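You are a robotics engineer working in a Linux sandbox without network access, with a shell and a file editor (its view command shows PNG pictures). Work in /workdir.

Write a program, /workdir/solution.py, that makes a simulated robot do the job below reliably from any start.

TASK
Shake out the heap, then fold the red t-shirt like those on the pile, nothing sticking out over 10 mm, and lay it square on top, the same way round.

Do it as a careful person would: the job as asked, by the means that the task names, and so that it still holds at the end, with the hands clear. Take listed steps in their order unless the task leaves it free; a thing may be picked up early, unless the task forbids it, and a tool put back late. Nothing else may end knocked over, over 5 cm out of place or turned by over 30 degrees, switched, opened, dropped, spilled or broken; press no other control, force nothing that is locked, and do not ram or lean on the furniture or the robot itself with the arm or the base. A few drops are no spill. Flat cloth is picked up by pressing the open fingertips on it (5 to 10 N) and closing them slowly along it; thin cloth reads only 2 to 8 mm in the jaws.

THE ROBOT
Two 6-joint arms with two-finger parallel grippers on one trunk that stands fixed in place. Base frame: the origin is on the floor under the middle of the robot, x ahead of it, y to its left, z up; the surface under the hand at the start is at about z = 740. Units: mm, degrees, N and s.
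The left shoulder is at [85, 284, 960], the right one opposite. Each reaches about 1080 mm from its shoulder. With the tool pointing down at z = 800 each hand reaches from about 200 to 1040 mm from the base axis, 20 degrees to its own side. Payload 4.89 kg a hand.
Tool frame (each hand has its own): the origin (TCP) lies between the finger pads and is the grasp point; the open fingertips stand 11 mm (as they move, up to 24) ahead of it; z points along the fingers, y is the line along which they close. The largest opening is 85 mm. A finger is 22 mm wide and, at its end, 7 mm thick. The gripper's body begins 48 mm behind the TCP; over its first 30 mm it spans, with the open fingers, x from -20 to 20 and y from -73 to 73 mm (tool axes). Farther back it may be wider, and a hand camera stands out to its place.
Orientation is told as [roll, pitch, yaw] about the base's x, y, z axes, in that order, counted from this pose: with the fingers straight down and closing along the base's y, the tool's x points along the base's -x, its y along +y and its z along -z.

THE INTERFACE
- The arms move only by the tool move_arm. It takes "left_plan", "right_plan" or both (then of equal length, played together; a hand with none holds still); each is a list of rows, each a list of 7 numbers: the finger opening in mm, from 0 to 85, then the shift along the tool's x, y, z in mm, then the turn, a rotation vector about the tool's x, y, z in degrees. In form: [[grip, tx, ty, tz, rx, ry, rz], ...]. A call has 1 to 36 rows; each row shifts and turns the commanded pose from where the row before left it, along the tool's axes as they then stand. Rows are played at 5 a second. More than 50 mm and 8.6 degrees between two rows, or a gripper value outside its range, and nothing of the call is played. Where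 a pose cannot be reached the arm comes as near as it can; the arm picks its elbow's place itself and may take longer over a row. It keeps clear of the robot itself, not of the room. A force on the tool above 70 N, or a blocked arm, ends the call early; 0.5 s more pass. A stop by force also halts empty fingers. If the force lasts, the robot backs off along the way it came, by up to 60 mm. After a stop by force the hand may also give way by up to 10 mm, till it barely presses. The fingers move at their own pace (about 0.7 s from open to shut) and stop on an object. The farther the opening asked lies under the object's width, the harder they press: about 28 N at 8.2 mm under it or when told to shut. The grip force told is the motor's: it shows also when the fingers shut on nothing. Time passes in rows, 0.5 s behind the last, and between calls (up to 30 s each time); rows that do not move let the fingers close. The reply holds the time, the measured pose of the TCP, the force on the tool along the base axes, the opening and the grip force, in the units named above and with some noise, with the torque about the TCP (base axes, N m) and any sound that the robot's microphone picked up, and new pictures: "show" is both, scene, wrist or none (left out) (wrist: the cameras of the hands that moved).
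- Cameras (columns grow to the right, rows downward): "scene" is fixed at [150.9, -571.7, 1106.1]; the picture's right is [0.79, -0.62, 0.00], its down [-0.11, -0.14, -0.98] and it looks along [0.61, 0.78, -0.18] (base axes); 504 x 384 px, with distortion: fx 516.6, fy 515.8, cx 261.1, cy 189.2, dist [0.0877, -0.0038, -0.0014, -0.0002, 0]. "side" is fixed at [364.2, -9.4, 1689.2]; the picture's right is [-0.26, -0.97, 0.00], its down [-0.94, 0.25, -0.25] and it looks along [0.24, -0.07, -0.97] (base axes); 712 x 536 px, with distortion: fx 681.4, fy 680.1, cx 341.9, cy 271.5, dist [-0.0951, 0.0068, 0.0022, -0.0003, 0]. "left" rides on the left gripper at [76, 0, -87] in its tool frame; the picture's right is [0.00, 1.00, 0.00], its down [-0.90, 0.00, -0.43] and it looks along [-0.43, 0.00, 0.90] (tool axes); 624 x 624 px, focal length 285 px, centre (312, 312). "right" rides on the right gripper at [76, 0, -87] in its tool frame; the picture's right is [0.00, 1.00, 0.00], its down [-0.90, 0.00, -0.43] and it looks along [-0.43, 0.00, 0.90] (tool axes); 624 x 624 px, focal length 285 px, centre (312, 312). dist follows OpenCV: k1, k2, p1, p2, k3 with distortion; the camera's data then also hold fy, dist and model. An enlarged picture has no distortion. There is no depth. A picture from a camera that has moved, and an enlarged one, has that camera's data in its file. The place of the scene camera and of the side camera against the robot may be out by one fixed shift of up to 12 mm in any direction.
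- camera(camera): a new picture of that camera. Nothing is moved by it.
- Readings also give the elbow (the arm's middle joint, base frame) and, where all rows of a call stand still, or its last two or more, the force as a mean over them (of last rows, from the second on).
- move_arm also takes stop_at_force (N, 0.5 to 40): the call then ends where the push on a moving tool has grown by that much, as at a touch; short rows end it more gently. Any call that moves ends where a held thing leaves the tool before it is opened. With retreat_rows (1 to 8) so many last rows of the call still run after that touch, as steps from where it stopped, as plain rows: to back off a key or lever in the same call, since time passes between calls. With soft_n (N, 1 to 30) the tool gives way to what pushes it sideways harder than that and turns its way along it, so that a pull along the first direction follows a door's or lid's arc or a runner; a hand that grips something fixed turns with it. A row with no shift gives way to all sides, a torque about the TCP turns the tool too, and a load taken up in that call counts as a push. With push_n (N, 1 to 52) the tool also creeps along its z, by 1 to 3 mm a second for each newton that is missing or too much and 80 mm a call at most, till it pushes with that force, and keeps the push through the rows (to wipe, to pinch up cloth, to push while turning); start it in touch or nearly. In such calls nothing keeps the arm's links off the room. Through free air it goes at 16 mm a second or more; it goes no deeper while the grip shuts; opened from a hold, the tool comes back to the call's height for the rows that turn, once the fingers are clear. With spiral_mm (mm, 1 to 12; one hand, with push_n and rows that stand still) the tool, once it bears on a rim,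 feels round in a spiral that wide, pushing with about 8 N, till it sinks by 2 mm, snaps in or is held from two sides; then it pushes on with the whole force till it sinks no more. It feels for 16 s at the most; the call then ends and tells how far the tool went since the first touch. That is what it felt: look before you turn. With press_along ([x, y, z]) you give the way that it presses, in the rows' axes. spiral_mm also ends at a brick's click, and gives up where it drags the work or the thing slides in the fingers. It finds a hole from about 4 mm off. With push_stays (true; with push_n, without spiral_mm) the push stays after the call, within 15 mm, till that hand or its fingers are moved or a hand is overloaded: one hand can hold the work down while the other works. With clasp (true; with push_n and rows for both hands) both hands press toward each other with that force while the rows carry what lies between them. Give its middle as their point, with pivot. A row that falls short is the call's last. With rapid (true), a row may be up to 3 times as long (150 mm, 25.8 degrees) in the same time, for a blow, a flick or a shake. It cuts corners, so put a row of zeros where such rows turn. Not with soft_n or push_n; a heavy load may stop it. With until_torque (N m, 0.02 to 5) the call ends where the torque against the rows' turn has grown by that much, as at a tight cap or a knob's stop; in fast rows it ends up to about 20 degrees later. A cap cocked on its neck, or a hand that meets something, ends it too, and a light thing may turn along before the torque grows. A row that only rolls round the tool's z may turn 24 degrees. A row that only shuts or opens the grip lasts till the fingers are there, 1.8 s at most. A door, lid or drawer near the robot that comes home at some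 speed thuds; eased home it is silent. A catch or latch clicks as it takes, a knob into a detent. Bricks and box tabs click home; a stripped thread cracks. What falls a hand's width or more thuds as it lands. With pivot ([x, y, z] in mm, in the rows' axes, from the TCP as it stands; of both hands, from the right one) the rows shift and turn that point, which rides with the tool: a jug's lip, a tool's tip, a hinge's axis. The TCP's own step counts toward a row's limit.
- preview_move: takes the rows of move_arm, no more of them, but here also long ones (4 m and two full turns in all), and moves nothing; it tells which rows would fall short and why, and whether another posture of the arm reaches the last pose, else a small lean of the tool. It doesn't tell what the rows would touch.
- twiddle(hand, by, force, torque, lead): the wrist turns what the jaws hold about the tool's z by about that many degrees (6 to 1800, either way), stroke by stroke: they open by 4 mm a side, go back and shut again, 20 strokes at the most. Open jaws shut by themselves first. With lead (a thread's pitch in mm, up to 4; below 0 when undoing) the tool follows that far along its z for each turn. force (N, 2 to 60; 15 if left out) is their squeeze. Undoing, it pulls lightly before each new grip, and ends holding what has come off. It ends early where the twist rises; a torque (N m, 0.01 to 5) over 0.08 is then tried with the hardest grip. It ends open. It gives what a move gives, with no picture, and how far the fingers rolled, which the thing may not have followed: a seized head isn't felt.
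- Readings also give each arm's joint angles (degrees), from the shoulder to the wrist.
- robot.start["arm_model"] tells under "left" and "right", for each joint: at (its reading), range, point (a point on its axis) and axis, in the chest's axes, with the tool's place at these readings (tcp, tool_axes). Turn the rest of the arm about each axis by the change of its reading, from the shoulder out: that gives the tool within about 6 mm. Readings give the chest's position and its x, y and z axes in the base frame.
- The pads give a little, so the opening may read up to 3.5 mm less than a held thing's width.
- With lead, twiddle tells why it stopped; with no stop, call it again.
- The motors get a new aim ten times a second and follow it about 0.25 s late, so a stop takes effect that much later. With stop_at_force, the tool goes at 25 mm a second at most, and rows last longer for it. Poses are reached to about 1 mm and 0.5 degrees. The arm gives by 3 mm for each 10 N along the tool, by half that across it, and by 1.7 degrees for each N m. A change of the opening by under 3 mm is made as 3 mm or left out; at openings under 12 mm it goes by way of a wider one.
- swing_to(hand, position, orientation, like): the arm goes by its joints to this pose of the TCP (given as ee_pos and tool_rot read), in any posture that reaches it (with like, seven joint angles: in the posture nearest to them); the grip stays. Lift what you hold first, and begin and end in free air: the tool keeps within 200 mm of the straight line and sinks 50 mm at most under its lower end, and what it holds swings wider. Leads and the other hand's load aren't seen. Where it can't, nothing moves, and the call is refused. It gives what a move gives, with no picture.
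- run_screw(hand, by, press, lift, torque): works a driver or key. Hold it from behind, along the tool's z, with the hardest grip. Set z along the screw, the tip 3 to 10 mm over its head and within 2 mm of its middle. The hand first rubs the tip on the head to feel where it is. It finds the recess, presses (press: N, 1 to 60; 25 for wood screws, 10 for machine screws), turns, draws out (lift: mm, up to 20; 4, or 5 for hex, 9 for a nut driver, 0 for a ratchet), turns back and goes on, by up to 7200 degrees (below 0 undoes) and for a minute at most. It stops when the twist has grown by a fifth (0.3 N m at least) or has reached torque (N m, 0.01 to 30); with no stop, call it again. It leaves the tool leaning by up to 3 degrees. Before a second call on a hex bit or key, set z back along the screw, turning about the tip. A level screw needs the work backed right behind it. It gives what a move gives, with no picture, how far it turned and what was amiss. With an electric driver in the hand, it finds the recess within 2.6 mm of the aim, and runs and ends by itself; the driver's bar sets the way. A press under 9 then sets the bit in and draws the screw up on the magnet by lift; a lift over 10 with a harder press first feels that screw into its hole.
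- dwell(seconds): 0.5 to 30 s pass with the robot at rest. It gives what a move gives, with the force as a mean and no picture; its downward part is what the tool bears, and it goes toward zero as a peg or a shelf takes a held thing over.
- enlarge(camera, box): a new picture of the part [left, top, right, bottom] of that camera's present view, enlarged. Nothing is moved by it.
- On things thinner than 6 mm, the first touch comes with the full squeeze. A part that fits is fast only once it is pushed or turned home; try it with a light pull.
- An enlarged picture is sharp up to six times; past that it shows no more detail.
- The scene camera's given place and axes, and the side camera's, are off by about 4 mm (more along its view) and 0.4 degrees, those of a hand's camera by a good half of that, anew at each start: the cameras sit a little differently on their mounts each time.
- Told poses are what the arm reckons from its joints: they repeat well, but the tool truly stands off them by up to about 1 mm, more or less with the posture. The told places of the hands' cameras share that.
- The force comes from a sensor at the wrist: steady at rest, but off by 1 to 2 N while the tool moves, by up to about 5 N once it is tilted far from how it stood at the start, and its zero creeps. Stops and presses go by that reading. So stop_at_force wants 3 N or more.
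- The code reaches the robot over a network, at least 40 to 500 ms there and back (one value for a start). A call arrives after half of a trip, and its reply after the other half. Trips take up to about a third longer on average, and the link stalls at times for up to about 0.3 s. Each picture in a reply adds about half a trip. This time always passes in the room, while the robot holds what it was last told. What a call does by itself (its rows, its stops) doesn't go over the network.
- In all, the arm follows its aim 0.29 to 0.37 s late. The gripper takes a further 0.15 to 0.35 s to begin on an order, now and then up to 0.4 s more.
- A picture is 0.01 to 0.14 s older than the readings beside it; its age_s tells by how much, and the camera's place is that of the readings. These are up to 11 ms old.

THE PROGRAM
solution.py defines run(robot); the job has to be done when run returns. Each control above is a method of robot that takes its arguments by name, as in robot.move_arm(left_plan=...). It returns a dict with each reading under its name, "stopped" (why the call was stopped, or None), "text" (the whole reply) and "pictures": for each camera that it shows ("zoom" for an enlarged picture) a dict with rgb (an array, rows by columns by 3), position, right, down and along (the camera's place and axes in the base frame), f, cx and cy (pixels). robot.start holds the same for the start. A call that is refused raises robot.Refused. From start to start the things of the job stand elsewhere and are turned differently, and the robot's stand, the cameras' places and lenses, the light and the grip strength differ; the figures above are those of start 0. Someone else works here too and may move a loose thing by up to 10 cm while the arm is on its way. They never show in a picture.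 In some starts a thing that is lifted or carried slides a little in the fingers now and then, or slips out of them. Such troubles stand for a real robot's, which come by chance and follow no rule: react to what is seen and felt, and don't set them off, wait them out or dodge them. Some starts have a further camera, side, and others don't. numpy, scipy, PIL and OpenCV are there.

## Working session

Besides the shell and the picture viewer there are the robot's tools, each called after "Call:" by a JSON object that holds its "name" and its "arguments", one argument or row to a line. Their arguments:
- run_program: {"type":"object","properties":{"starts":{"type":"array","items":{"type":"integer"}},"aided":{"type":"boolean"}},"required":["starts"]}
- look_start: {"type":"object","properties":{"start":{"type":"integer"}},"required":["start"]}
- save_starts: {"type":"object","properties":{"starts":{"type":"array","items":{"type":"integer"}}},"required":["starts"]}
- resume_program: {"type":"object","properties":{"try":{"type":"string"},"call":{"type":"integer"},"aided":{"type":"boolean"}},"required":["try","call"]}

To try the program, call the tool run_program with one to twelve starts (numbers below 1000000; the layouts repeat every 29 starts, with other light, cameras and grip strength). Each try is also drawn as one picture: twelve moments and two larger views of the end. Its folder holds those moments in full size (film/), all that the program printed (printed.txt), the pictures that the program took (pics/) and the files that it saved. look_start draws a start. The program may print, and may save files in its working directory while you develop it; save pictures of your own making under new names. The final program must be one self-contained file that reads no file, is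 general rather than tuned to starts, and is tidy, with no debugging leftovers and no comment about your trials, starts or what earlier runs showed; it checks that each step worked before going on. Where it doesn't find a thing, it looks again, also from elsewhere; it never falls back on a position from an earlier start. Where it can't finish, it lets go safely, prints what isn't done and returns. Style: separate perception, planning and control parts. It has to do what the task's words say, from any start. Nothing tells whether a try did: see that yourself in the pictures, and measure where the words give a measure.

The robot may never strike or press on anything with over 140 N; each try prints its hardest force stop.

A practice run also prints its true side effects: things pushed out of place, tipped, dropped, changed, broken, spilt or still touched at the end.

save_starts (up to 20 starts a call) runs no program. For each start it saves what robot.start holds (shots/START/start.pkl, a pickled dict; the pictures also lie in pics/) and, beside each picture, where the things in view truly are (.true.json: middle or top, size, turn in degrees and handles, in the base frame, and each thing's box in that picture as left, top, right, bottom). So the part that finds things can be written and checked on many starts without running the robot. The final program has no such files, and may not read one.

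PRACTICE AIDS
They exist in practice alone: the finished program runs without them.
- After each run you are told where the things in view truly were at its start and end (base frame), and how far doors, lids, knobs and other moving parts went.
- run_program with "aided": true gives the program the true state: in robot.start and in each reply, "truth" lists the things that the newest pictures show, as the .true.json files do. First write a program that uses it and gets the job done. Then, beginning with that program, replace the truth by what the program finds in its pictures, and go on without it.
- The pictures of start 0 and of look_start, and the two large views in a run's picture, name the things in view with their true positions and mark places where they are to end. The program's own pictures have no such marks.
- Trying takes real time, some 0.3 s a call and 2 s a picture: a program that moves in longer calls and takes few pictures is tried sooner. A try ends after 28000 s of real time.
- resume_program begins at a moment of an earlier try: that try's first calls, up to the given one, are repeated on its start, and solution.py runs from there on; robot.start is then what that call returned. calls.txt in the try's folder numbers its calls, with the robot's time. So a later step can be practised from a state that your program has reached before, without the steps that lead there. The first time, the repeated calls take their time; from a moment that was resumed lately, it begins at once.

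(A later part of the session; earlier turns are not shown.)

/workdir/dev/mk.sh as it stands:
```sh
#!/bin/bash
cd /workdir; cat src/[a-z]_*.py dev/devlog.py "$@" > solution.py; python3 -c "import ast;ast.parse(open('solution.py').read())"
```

View /workdir/dev/a.png

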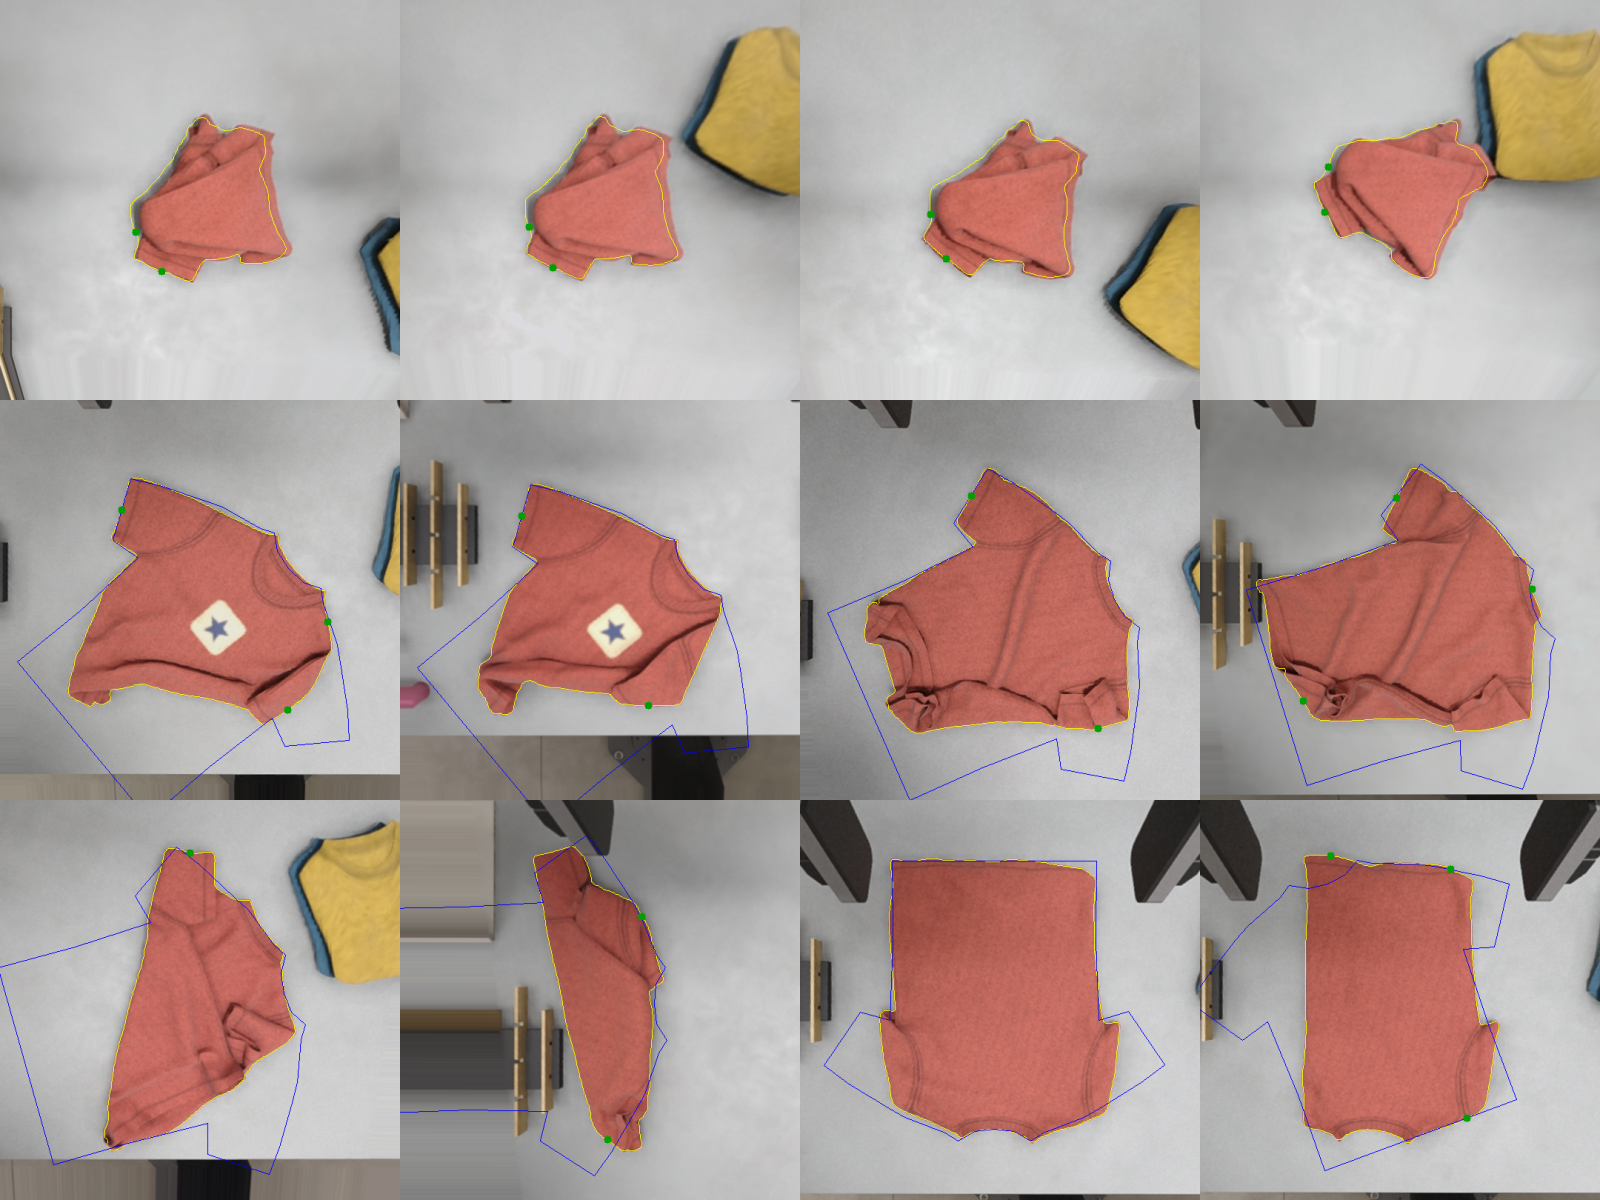

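```bash
cd /workdir; wc -l src/*.py dev/e8.py dev/devlog.py dev/mk.sh; cat src/a_geometry.py src/b_perception.py
```

```text
  216 src/a_geometry.py
  336 src/b_perception.py
  288 src/c_planning.py
  136 src/d_control.py
   50 dev/e8.py
   22 dev/devlog.py
    2 dev/mk.sh
 1050 total
"""Shake out a crumpled t-shirt, fold it like those on the pile and lay it on top.

The shirt is shaken and spread until it lies flat on its face.  Its sides are folded in, its
collar is folded over to the hem, and both hands lay the packet on the pile.  The hand cameras
check every step; a step that went wrong is mended or the shirt is shaken out anew.

Parts: geometry, arm model, perception, planning, control, task.  Units: mm, degrees, N.
"""
import itertools
from dataclasses import dataclass, replace

import cv2
import numpy as np
from scipy import ndimage
from scipy.spatial import cKDTree
from scipy.spatial.transform import Rotation

# ======================================================================================
# Geometry
# ======================================================================================

HANDS = ("left", "right")
SIDE = {"left": 1, "right": -1}
UP = np.array([0.0, 0.0, 1.0])
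TABLE = 740.0


def toward(angle):
    return np.array([np.cos(np.radians(angle)), np.sin(np.radians(angle))])


def heading(vector):
    return float(np.degrees(np.arctan2(vector[1], vector[0])))


def length(vector):
    return float(np.linalg.norm(vector))


def unit(vector):
    return np.asarray(vector, float) / max(length(vector), 1e-9)


def wrap(angle, period=360.0):
    return (angle + period / 2) % period - period / 2


def at(xy, z):
    return np.array([xy[0], xy[1], z], float)


def other(hand):
    return HANDS[1 - HANDS.index(hand)]


@dataclass(frozen=True)
class Frame:
    """Axes on the table: u along the angle, v to the left of it."""
    origin: np.ndarray
    angle: float

    @property
    def u(self):
        return toward(self.angle)

    @property
    def v(self):
        return toward(self.angle + 90)

    def world(self, points):
        return self.origin + np.asarray(points, float) @ np.array([self.u, self.v])

    def local(self, points):
        return (np.asarray(points, float) - self.origin) @ np.array([self.u, self.v]).T


def trace(polygon, spacing, smooth=1.0):
    """Evenly spaced points round a polygon, anticlockwise, and their outward normals."""
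    polygon = np.asarray(polygon, float)
    if cv2.contourArea(polygon.astype("f4"), True) < 0:
        polygon = polygon[::-1]
    closed = np.vstack([polygon, polygon[:1]])
    run = np.r_[0, np.cumsum(np.linalg.norm(np.diff(closed, axis=0), axis=1))]
    marks = np.linspace(0, run[-1], max(8, int(run[-1] / spacing)), endpoint=False)
    points = np.stack([np.interp(marks, run, closed[:, k]) for k in (0, 1)], axis=1)
    tangents = ndimage.gaussian_filter1d(points, smooth, axis=0, order=1, mode="wrap")
    tangents /= np.maximum(np.linalg.norm(tangents, axis=1, keepdims=True), 1e-9)
    return points, np.stack([tangents[:, 1], -tangents[:, 0]], axis=1)


def mirrored(half):
    return np.array(list(half) + [(u, -v) for u, v in reversed(half) if v], float)


# The cut of the t-shirt: u runs from the tips of the collar to the hem, v across.
COLLAR, SHOULDER, SLEEVE, HEM = (0, 49), (18, 88), (102, 230), (378, 138)
PATTERN = mirrored([(16, 0), (13, 27), COLLAR, (11, 66), (32, 121), (44, 142), (78, 198), SLEEVE,
                    (174, 181), (163, 141), (270, 137), HEM])


def on_side(landmark, side):
    return np.array([landmark[0], side * landmark[1]], float)


# ======================================================================================
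# Arm model
# ======================================================================================

POINTING_DOWN = np.diag([-1.0, 1.0, -1.0])
FINGERTIP = 24.0
ARM_BASE = {hand: np.array([60.0, 420.0 * SIDE[hand], 960.0]) for hand in HANDS}
UPPER_ARM, FOREARM, WRIST_OFFSET, WRIST_LINK, TOOL_LENGTH = 425.0, 392.0, 134.0, 100.0, 266.0


@dataclass(frozen=True)
class Pose:
    """A hand: place of its shut fingertips, turn about the vertical, lean of the wrist, opening.

    At yaw 0 the fingers close along y.  The lean is a level vector, in degrees, toward the wrist.
    """
    tip: np.ndarray
    yaw: float = 0.0
    lean: np.ndarray = (0.0, 0.0)
    grip: float = 0.0

    def axes(self):
        tilt = cv2.Rodrigues(np.radians([-self.lean[1], self.lean[0], 0.0]))[0]
        turn = cv2.Rodrigues(np.radians([0.0, 0.0, self.yaw]))[0]
        return tilt @ turn @ POINTING_DOWN

    def tcp(self):
        return self.tip - FINGERTIP * self.axes()[:, 2]

    def but(self, **changes):
        return replace(self, **changes)

    def shifted(self, shift):
        return replace(self, tip=self.tip + shift)

    def blend(self, goal, part):
        def mix(a, b):
            return np.asarray(a, float) * (1 - part) + np.asarray(b, float) * part
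        return Pose(mix(self.tip, goal.tip), float(mix(self.yaw, goal.yaw)),
                    mix(self.lean, goal.lean), goal.grip)


def arm_heading(hand, wrist):
    ray = wrist[:2] - ARM_BASE[hand][:2]
    return heading(ray) + SIDE[hand] * np.degrees(np.arcsin(min(1.0, WRIST_OFFSET / length(ray))))


class Posture:
    """The elbow-up posture of one arm at a pose, and what it has to spare."""

    def __init__(self, hand, pose):
        axes, base, tip = pose.axes(), ARM_BASE[hand], pose.tip
        along = axes[:, 2]
        wrist = tip - TOOL_LENGTH * along
        bearing = arm_heading(hand, wrist)
        ahead, left = at(toward(bearing), 0), at(toward(bearing + 90), 0)
        link = unit([along[1] * left[2] - along[2] * left[1], along[2] * left[0] - along[0] * left[2],
                     along[0] * left[1] - along[1] * left[0]])
        joint = wrist - WRIST_LINK * link
        out, up = (joint - base) @ ahead, joint[2] - base[2]
        span = np.hypot(out, up)
        cosine = (UPPER_ARM ** 2 + span ** 2 - FOREARM ** 2) / (2 * UPPER_ARM * span)
        rise = np.arctan2(up, out) + np.arccos(np.clip(cosine, -1, 1))
        elbow = base + UPPER_ARM * (np.cos(rise) * ahead + np.sin(rise) * UP)
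        forearm_end = joint + 127 * SIDE[hand] * left
        knuckles = (22 + pose.grip / 3) * axes[:, 1]
        self.reach = UPPER_ARM + FOREARM - span
        self.from_trunk = min(length((wrist - base)[:2]) - 280, wrist[0] - 130, tip[0] - 215)
        self.twist = 175 - abs(pose.yaw - bearing)
        self.links = [(tip - 10 * along, tip - 72 * along, 16),
                      (tip - 85 * along - knuckles, tip - 85 * along + knuckles, 20),
                      (tip - 110 * along, wrist - 20 * along, 42),
                      (tip + axes @ [76, 0, -111], tip + axes @ [40, 0, -134], 28),
                      (wrist, joint - 15 * link, 42), (joint, forearm_end, 42), (forearm_end, elbow, 42)]
        self.above_table = min(min(a[2], b[2]) - radius for a, b, radius in self.links[1:]) - TABLE

    def balls(self):
        parts = np.linspace(0, 1, 9)[:, None]
        return (np.vstack([a + parts * (b - a) for a, b, _ in self.links]),
                np.repeat([radius for _, _, radius in self.links], len(parts)))

    def gap(self, neighbour):
        (p, r), (q, s) = self.balls(), neighbour.balls()
        return float((np.linalg.norm(p[:, None] - q[None], axis=2) - r[:, None] - s[None]).min())


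def within_reach(hand, pose, level_fingers=False, spare=12.0):
    """The same fingertip place, leaning just enough more for the arm to get there.

    With level_fingers the hand leans about the line of its jaws if that will do.
    """
    def slack(candidate):
        posture = Posture(hand, candidate)
        return min(posture.reach, posture.from_trunk) - spare

    if slack(pose) >= 0:
        return pose
    home = unit(ARM_BASE[hand][:2] - pose.tip[:2]) * (1 if Posture(hand, pose).reach < spare else -1)
    lean = np.asarray(pose.lean, float)
    goals = [58 * home]
    if level_fingers:
        across = toward(pose.yaw)
        goals.insert(0, lean + across * (42 * np.sign(across @ home) - lean @ across))
    for goal in goals:
        limit = pose.but(lean=goal)
        if slack(limit) >= 0:
            low, high = 0.0, 1.0
            for _ in range(7):
                middle = (low + high) / 2
                low, high = (low, middle) if slack(pose.blend(limit, middle)) >= 0 else (middle, high)
            return pose.blend(limit, high)
    return limit


# ======================================================================================
# Perception
# ======================================================================================

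class Grid:
    """Cells over the table; rows run along x, columns along y."""

    def __init__(self, low, high, step):
        self.low, self.step = np.asarray(low, float), step
        axes = [np.arange(a, b, step) for a, b in zip(low, high)]
        self.xy = np.stack(np.meshgrid(*axes, indexing="ij"), axis=-1)

    def sample(self, values, points, outside=0.0):
        cells = (np.asarray(points, float) - self.low) / self.step
        return ndimage.map_coordinates(values.astype("f4"), np.moveaxis(cells, -1, 0), order=1, cval=outside)

    def border(self, mask):
        contours = cv2.findContours(mask.astype("u1"), cv2.RETR_EXTERNAL, cv2.CHAIN_APPROX_NONE)[0]
        return self.low + self.step * max(contours, key=cv2.contourArea)[:, 0, ::-1]

    def fill(self, polygon):
        mask = np.zeros(self.xy.shape[:2], "u1")
        cells = (np.asarray(polygon) - self.low) / self.step
        return cv2.fillPoly(mask, [np.round(cells[:, ::-1]).astype("i4")], 1) > 0

    def depth(self, mask):
        """Distance to the edge of a mask: positive inside, negative outside."""
        inside = cv2.distanceTransform(mask.astype("u1"), cv2.DIST_L2, 5)
        outside = cv2.distanceTransform((~mask).astype("u1"), cv2.DIST_L2, 5)
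        return self.step * np.where(mask, inside - 0.5, 0.5 - outside)


WORKSPACE = Grid((160, -800), (1320, 760), 4.0)


class Photo:
    """A hand camera's picture, balanced so that the table is white."""

    def __init__(self, picture, neighbour=None):
        self.place = np.asarray(picture["position"], float)
        self.axes = np.array([picture[key] for key in ("right", "down", "along")], float)
        self.focal, self.centre = picture["f"], np.array([picture["cx"], picture["cy"]], float)
        self.rgb = np.asarray(picture["rgb"], "f4")
        self.clear = np.zeros(self.rgb.shape[:2], "u1")
        self.clear[2:332, 2:-2] = self.clear[332:470, 230:395] = 1
        for centre, radius in zip(*neighbour.balls()) if neighbour else ():
            pixel, distance = self.project(centre)
            if distance > radius and np.abs(pixel).max() < 3000:
                size = int(self.focal * (radius + 12) * length(centre - self.place) / distance ** 2)
                cv2.circle(self.clear, tuple(int(c) for c in pixel), size, 0, -1)
        self.rgb = self.rgb / self.table_colour()

    def project(self, points):
        local = (points - self.place) @ self.axes.T
        return self.centre + self.focal * local[..., :2] / np.maximum(local[..., 2:], 1.0), local[..., 2]

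    def rectify(self, grid, z):
        """The picture as if seen straight from above at height z, and where it is unhidden."""
        pixels = self.project(np.dstack([grid.xy, np.full(grid.xy.shape[:2], z)]))[0]
        pixels = np.clip(pixels, -10, 2000).astype("f4")
        return (cv2.remap(self.rgb, pixels, None, cv2.INTER_LINEAR, borderMode=cv2.BORDER_REPLICATE) + 0.01,
                cv2.remap(self.clear, pixels, None, cv2.INTER_NEAREST) > 0)

    def table_colour(self):
        colours = self.rgb[::3, ::3][self.clear[::3, ::3] > 0]
        pale = colours[colours.min(axis=1) > 0.72 * colours.max(axis=1)]
        if len(pale) < 200:
            return np.full(3, 200.0, "f4")
        brightness = pale.sum(axis=1)
        return np.median(pale[brightness >= np.median(brightness)], axis=0)


def is_red(rgb):
    red, green, blue = np.moveaxis(rgb, -1, 0)
    return (green < 0.76 * red) & (blue > 0.68 * green) & (blue < 0.8 * red) & (red > 0.2)


def blobs(mask, least):
    """The connected parts of a mask that have at least so many cells."""
    count, labels, stats, _ = cv2.connectedComponentsWithStats(mask.astype("u1"))
    return [labels == k for k in range(1, count) if stats[k, cv2.CC_STAT_AREA] >= least]


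def opened(mask, size):
    disc = cv2.getStructuringElement(cv2.MORPH_ELLIPSE, (size, size))
    return cv2.morphologyEx(mask.astype("u1"), cv2.MORPH_OPEN, disc) > 0


def grown(mask, size):
    return cv2.dilate(mask.astype("u1"), cv2.getStructuringElement(cv2.MORPH_ELLIPSE, (size, size))) > 0


def spot_shirt(photos):
    """The rough middle of the biggest bright red cloth in any of the photos, or None."""
    best, most = None, 0
    for photo in photos:
        rgb, seen = photo.rectify(WORKSPACE, TABLE + 10)
        for blob in blobs(opened(is_red(rgb) & seen, 3), 300):
            red, green, blue = np.median(rgb[blob], axis=0)
            if green < 0.63 * red and blue > 0.8 * green and red > 0.6 and blob.sum() > most:
                points = WORKSPACE.xy[blob]
                best, most = (points.min(axis=0) + points.max(axis=0)) / 2, blob.sum()
    return best


class Cloth:
    """The shirt seen from above: outline, print, and whether all of it was in view."""

    def __init__(self, photos, middle, z):
        self.grid = grid = Grid(middle - 380, middle + 380, 1.0)
        views = [photo.rectify(grid, z) for photo in photos]
        masks = [opened(is_red(rgb) & seen, 5) for rgb, seen in views]
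        near = np.linalg.norm(grid.xy - middle, axis=-1) < 150
        body = max(blobs(np.any(masks, axis=0), 1), key=lambda blob: (blob & near).sum())
        self.silhouettes = [ndimage.binary_fill_holes(mask & body) for mask in masks]
        weights = [np.clip(grid.depth(seen) / 15, 0, 1) for _, seen in views]
        depths = [np.clip(grid.depth(mask | ~seen & body), -25, 25)
                  for mask, (_, seen) in zip(self.silhouettes, views)]
        total = np.sum(weights, axis=0)
        depth = ndimage.gaussian_filter(np.sum(np.multiply(weights, depths), axis=0) / (total + 1e-3), 1.5)
        self.mask = ndimage.binary_fill_holes(max(blobs(depth > 0.01, 1), key=np.sum))
        self.outline, self.normals = trace(grid.border(self.mask), 2.0, 2.5)
        self.outline = self.outline + 0.5 * self.normals
        self.points = grid.xy[::3, ::3][self.mask[::3, ::3]]
        self.area = float(self.mask.sum())
        self.middle = (self.outline.min(axis=0) + self.outline.max(axis=0)) / 2
        self.whole = bool(grid.sample(total, self.outline + 5 * self.normals).min() > 0.5)
        pale = np.any([seen & (rgb[..., 1] > 0.7) & ~is_red(rgb) for rgb, seen in views], axis=0)
        pale = opened(pale & (grid.depth(self.mask) > 5), 5)
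        self.print = grid.xy[pale].mean(axis=0) if pale.sum() > 250 else None


class Fit:
    """The pattern laid over a shirt so that as much of both outlines as possible agrees."""

    POINTS, NORMALS = trace(PATTERN, 5.0)

    def __init__(self, cloth):
        self.cloth = cloth
        self.tree = cKDTree(np.hstack([cloth.outline, 18 * cloth.normals]))
        self.frame = max((self.refine(frame) for frame in self.guesses()), key=self.score)
        self.misfit = self.distances(self.frame)[0]

    def guesses(self):
        points, normals = self.cloth.outline[::3], self.cloth.normals[::3]
        low, cell, found = self.cloth.middle - 400, 8.0, []
        for angle in range(0, 360, 5):
            turn = Frame(np.zeros(2), angle)
            mine, theirs = np.nonzero(normals @ turn.world(self.NORMALS).T > 0.95)
            cells = np.clip((points[mine] - turn.world(self.POINTS)[theirs] - low) / cell, 0, 99).astype(int)
            votes = np.bincount(cells[:, 0] * 100 + cells[:, 1], minlength=10000).reshape(100, 100)
            votes = cv2.GaussianBlur(votes.astype("f4"), (0, 0), 0.9)
            peak = np.unravel_index(votes.argmax(), votes.shape)
            found.append((votes.max(), Frame(low + cell * (np.array(peak) + 0.5), angle)))
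        return [frame for _, frame in sorted(found, key=lambda item: -item[0])[:24]]

    def distances(self, frame):
        normals = Frame(np.zeros(2), frame.angle).world(self.NORMALS)
        return self.tree.query(np.hstack([frame.world(self.POINTS), 18 * normals]))

    def refine(self, frame):
        for scale in (20, 16, 12, 10, 8, 8, 8):
            distance, nearest = self.distances(frame)
            weight = 1 / (1 + (distance / scale) ** 2)
            points, normals = frame.world(self.POINTS), self.cloth.normals[nearest]
            arms = points - frame.origin
            rows = np.column_stack([normals, (arms[:, 0] * normals[:, 1] - arms[:, 1] * normals[:, 0]) / 200])
            errors = np.sum((self.cloth.outline[nearest] - points) * normals, axis=1)
            step = np.linalg.solve((rows.T * weight ** 2) @ rows + 0.5 * np.eye(3), (rows.T * weight ** 2) @ errors)
            frame = Frame(frame.origin + step[:2], wrap(frame.angle + np.degrees(step[2] / 200)))
        return frame

    def score(self, frame):
        agreeing = 5.0 * np.exp(-(self.distances(frame)[0] / 11) ** 2).sum()
        covered = grown(self.cloth.grid.fill(frame.world(PATTERN))[::3, ::3], 9)
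        return agreeing - 9 * (self.cloth.mask[::3, ::3] & ~covered).sum() / 50

    def agreement(self, landmark, radius=60.0, tolerance=16.0):
        """The share of the pattern's edge round a landmark that the shirt's edge follows."""
        near = np.linalg.norm(self.POINTS - landmark, axis=1) < radius
        return float(np.mean(self.misfit[near] < tolerance))


@dataclass(frozen=True)
class Pile:
    """The top shirt of the pile: a frame at its middle with u toward the collar, its size and top."""
    frame: Frame
    length: float
    width: float
    top: float

    def corners(self, margin=0.0):
        half = np.array([self.length, self.width]) / 2 + margin
        return self.frame.world(half * [(1, 1), (-1, 1), (-1, -1), (1, -1)])


def hue_mask(rgb, hue):
    hsv = cv2.cvtColor(rgb, cv2.COLOR_RGB2HSV)
    return (np.abs(wrap(hsv[..., 0] - hue)) < 11) & (hsv[..., 1] > 0.33) & (hsv[..., 2] > 0.25)


def spot_pile(photos):
    """Middle and hue of a one-coloured, squarish patch of a folded shirt's size on bare table."""
    best, most = None, 0.0
    for photo in photos:
        rgb, seen = photo.rectify(WORKSPACE, TABLE + 28)
        bare = rgb.min(axis=-1) > 0.8 * rgb.max(axis=-1)
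        for hue in range(30, 340, 6):
            for blob in blobs(opened(hue_mask(rgb, hue) & seen, 3), 1200):
                middle, sides, _ = cv2.minAreaRect(WORKSPACE.border(blob).astype("f4"))
                ring = grown(blob, 15) & ~grown(blob, 7)
                filled = blob.sum() * WORKSPACE.step ** 2 / (sides[0] * sides[1])
                if min(sides) > 140 and max(sides) < 250 and filled > 0.8 and seen[grown(blob, 5)].all():
                    score = filled * (bare & seen)[ring].mean()
                    if score > max(most, 0.35):
                        colour = np.median(rgb[blob], axis=0).reshape(1, 1, 3)
                        best, most = (np.array(middle), cv2.cvtColor(colour, cv2.COLOR_RGB2HSV)[0, 0, 0]), score
    return best


def square_up(outline, normals, angle):
    """The angle near the given one that makes most of an outline parallel to the axes."""
    for _ in range(4):
        off = wrap(np.degrees(np.arctan2(normals[:, 1], normals[:, 0])) - angle, 90)
        angle += np.average(off, weights=np.exp(-(off / 12) ** 2) + 1e-6)
    local = Frame(np.zeros(2), angle).local(outline)
    low, high = local.min(axis=0), local.max(axis=0)
    return Frame(Frame(np.zeros(2), angle).world((low + high) / 2), angle), high - low


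def find_pile(photos):
    """Measure the pile in photos from two places; None if it isn't wholly seen in two."""
    spotted = spot_pile(photos)
    if spotted is None:
        return None
    middle, hue = spotted
    grid = Grid(middle - 190, middle + 190, 1.5)

    def silhouette(photo, z):
        rgb, seen = photo.rectify(grid, z)
        parts = blobs(opened(hue_mask(rgb, hue), 5), 8000)
        mask = ndimage.binary_fill_holes(max(parts, key=np.sum)) if parts else None
        return (mask, rgb) if parts and seen[grown(mask, 7)].all() else None

    photos = [photo for photo in photos if silhouette(photo, TABLE + 28)]
    if len(photos) < 2:
        return None
    heights = TABLE + np.array([16.0, 40.0])
    centres = np.array([[grid.xy[(silhouette(photo, z) or silhouette(photo, TABLE + 28))[0]].mean(axis=0)
                         for photo in photos] for z in heights])
    centres -= centres.mean(axis=1, keepdims=True)
    drift = centres[1] - centres[0]
    level = heights[0] - (heights[1] - heights[0]) * np.sum(centres[0] * drift) / (np.sum(drift ** 2) + 1e-6)
    level = float(np.clip(level, TABLE + 10, TABLE + 70))
    views = [view for view in (silhouette(photo, level) for photo in photos) if view]
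    if not views:
        return None
    mask = np.mean([grid.depth(mask) for mask, _ in views], axis=0) > 0
    outline, normals = trace(grid.border(mask), 2.0, 4.0)
    shade = np.log(np.mean([rgb.sum(axis=-1) for _, rgb in views], axis=0))
    start = cv2.minAreaRect(outline.astype("f4"))[2]
    frame, size = max((square_up(outline, normals, start + turn) for turn in (0, 90, 180, 270)),
                      key=lambda box: collar_evidence(grid, mask, shade, *box))
    return Pile(Frame(frame.origin, wrap(frame.angle)), size[0], size[1], level + 12)


def collar_evidence(grid, mask, shade, frame, size):
    """How much the +u end of a folded shirt looks like its collar: a dark rib and sloping shoulders."""
    end = size[0] / 2
    sweep = np.radians(np.linspace(-65, 65, 15))

    def arc(depth):
        return grid.sample(shade, frame.world(np.stack([end - depth * np.cos(sweep), 0.95 * depth * np.sin(sweep)], 1)))

    rib = max(np.mean(arc(depth + 16) - arc(depth)) for depth in range(46, 66, 3))
    depth = grid.depth(mask)
    tips = grid.sample(depth, frame.world([(end, -46), (end, 46)])).mean()
    between = grid.sample(depth, frame.world([(end, -70), (end, 0), (end, 70)])).mean()
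    return 50 * rib + tips - between


def bare_table(photos, start):
    """The cells of the workspace that any photo shows as bare table, or as the shirt on it."""
    free = np.zeros(WORKSPACE.xy.shape[:2], bool)
    distance = np.linalg.norm(WORKSPACE.xy - start, axis=-1)
    for photo in photos:
        rgb, seen = photo.rectify(WORKSPACE, TABLE)
        smooth = cv2.GaussianBlur(np.log(rgb), (0, 0), 0.8)
        slope = np.hypot(cv2.Sobel(smooth, -1, 1, 0), cv2.Sobel(smooth, -1, 0, 1)).max(axis=-1) / 8
        tint = np.abs(smooth - smooth.mean(axis=-1, keepdims=True)).max(axis=-1)
        plain = opened(seen & (tint < 0.055) & (slope < 0.022) & (smooth.mean(axis=-1) > -0.6), 7)
        for blob in blobs(plain, 1200):
            if distance[blob].min() < 260:
                free |= grown(blob, 3)
        for blob in blobs(is_red(rgb) & seen, 200):
            if distance[blob].min() < 80:
                free |= grown(ndimage.binary_fill_holes(blob), 13)
    specks = ~free & ~np.any([np.zeros_like(free)] + blobs(~free, 16), axis=0)
    return free | specks


class Room:
    """How far each place on the table is from other things and from the table's edges."""

    def __init__(self, free):
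        self.front = float(np.percentile(WORKSPACE.xy[free][:, 0], 0.3))
        self.table = WORKSPACE.depth(free)
        self.air = WORKSPACE.depth(free | (WORKSPACE.xy[..., 0] < self.front + 16))

    def on_table(self, points):
        return WORKSPACE.sample(self.table, points, -100.0)

    def over_table(self, points):
        return WORKSPACE.sample(self.air, np.maximum(points, WORKSPACE.low), -100.0)


def find_cuffs(cloth):
    """Frames at the ends of sleeves that stick out of the shirt, u outward, the clearest first."""
    shape = np.array([(-14, -43), (-8, -43), (-2, -42)] + [(0, v) for v in range(-38, 39, 4)]
                     + [(-2, 42), (-8, 43), (-14, 43)], float)
    steps = np.r_[0, np.cumsum(np.linalg.norm(np.diff(shape, axis=0), axis=1))]
    outline, found = cloth.outline, []
    model = (shape - shape.mean(axis=0)) @ [1, 1j]
    for index, scale in itertools.product(range(len(outline)), (0.92, 1.0, 1.06)):
        points = outline[np.round(index + scale * (steps - steps[-1] / 2) / 2).astype(int) % len(outline)]
        seen = (points - points.mean(axis=0)) @ [1, 1j]
        turn = np.vdot(model, seen)
        error = np.abs(seen - scale * model * turn / abs(turn))
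        found.append((np.sqrt(np.mean(error ** 4)) ** 0.5, Frame(outline[index], np.degrees(np.angle(turn)))))
    cuffs = []
    for error, frame in sorted(found, key=lambda item: item[0]):
        if error < 4.0 and all(length(frame.origin - cuff.origin) > 60 for cuff in cuffs):
            cuffs.append(frame)
    return cuffs
```

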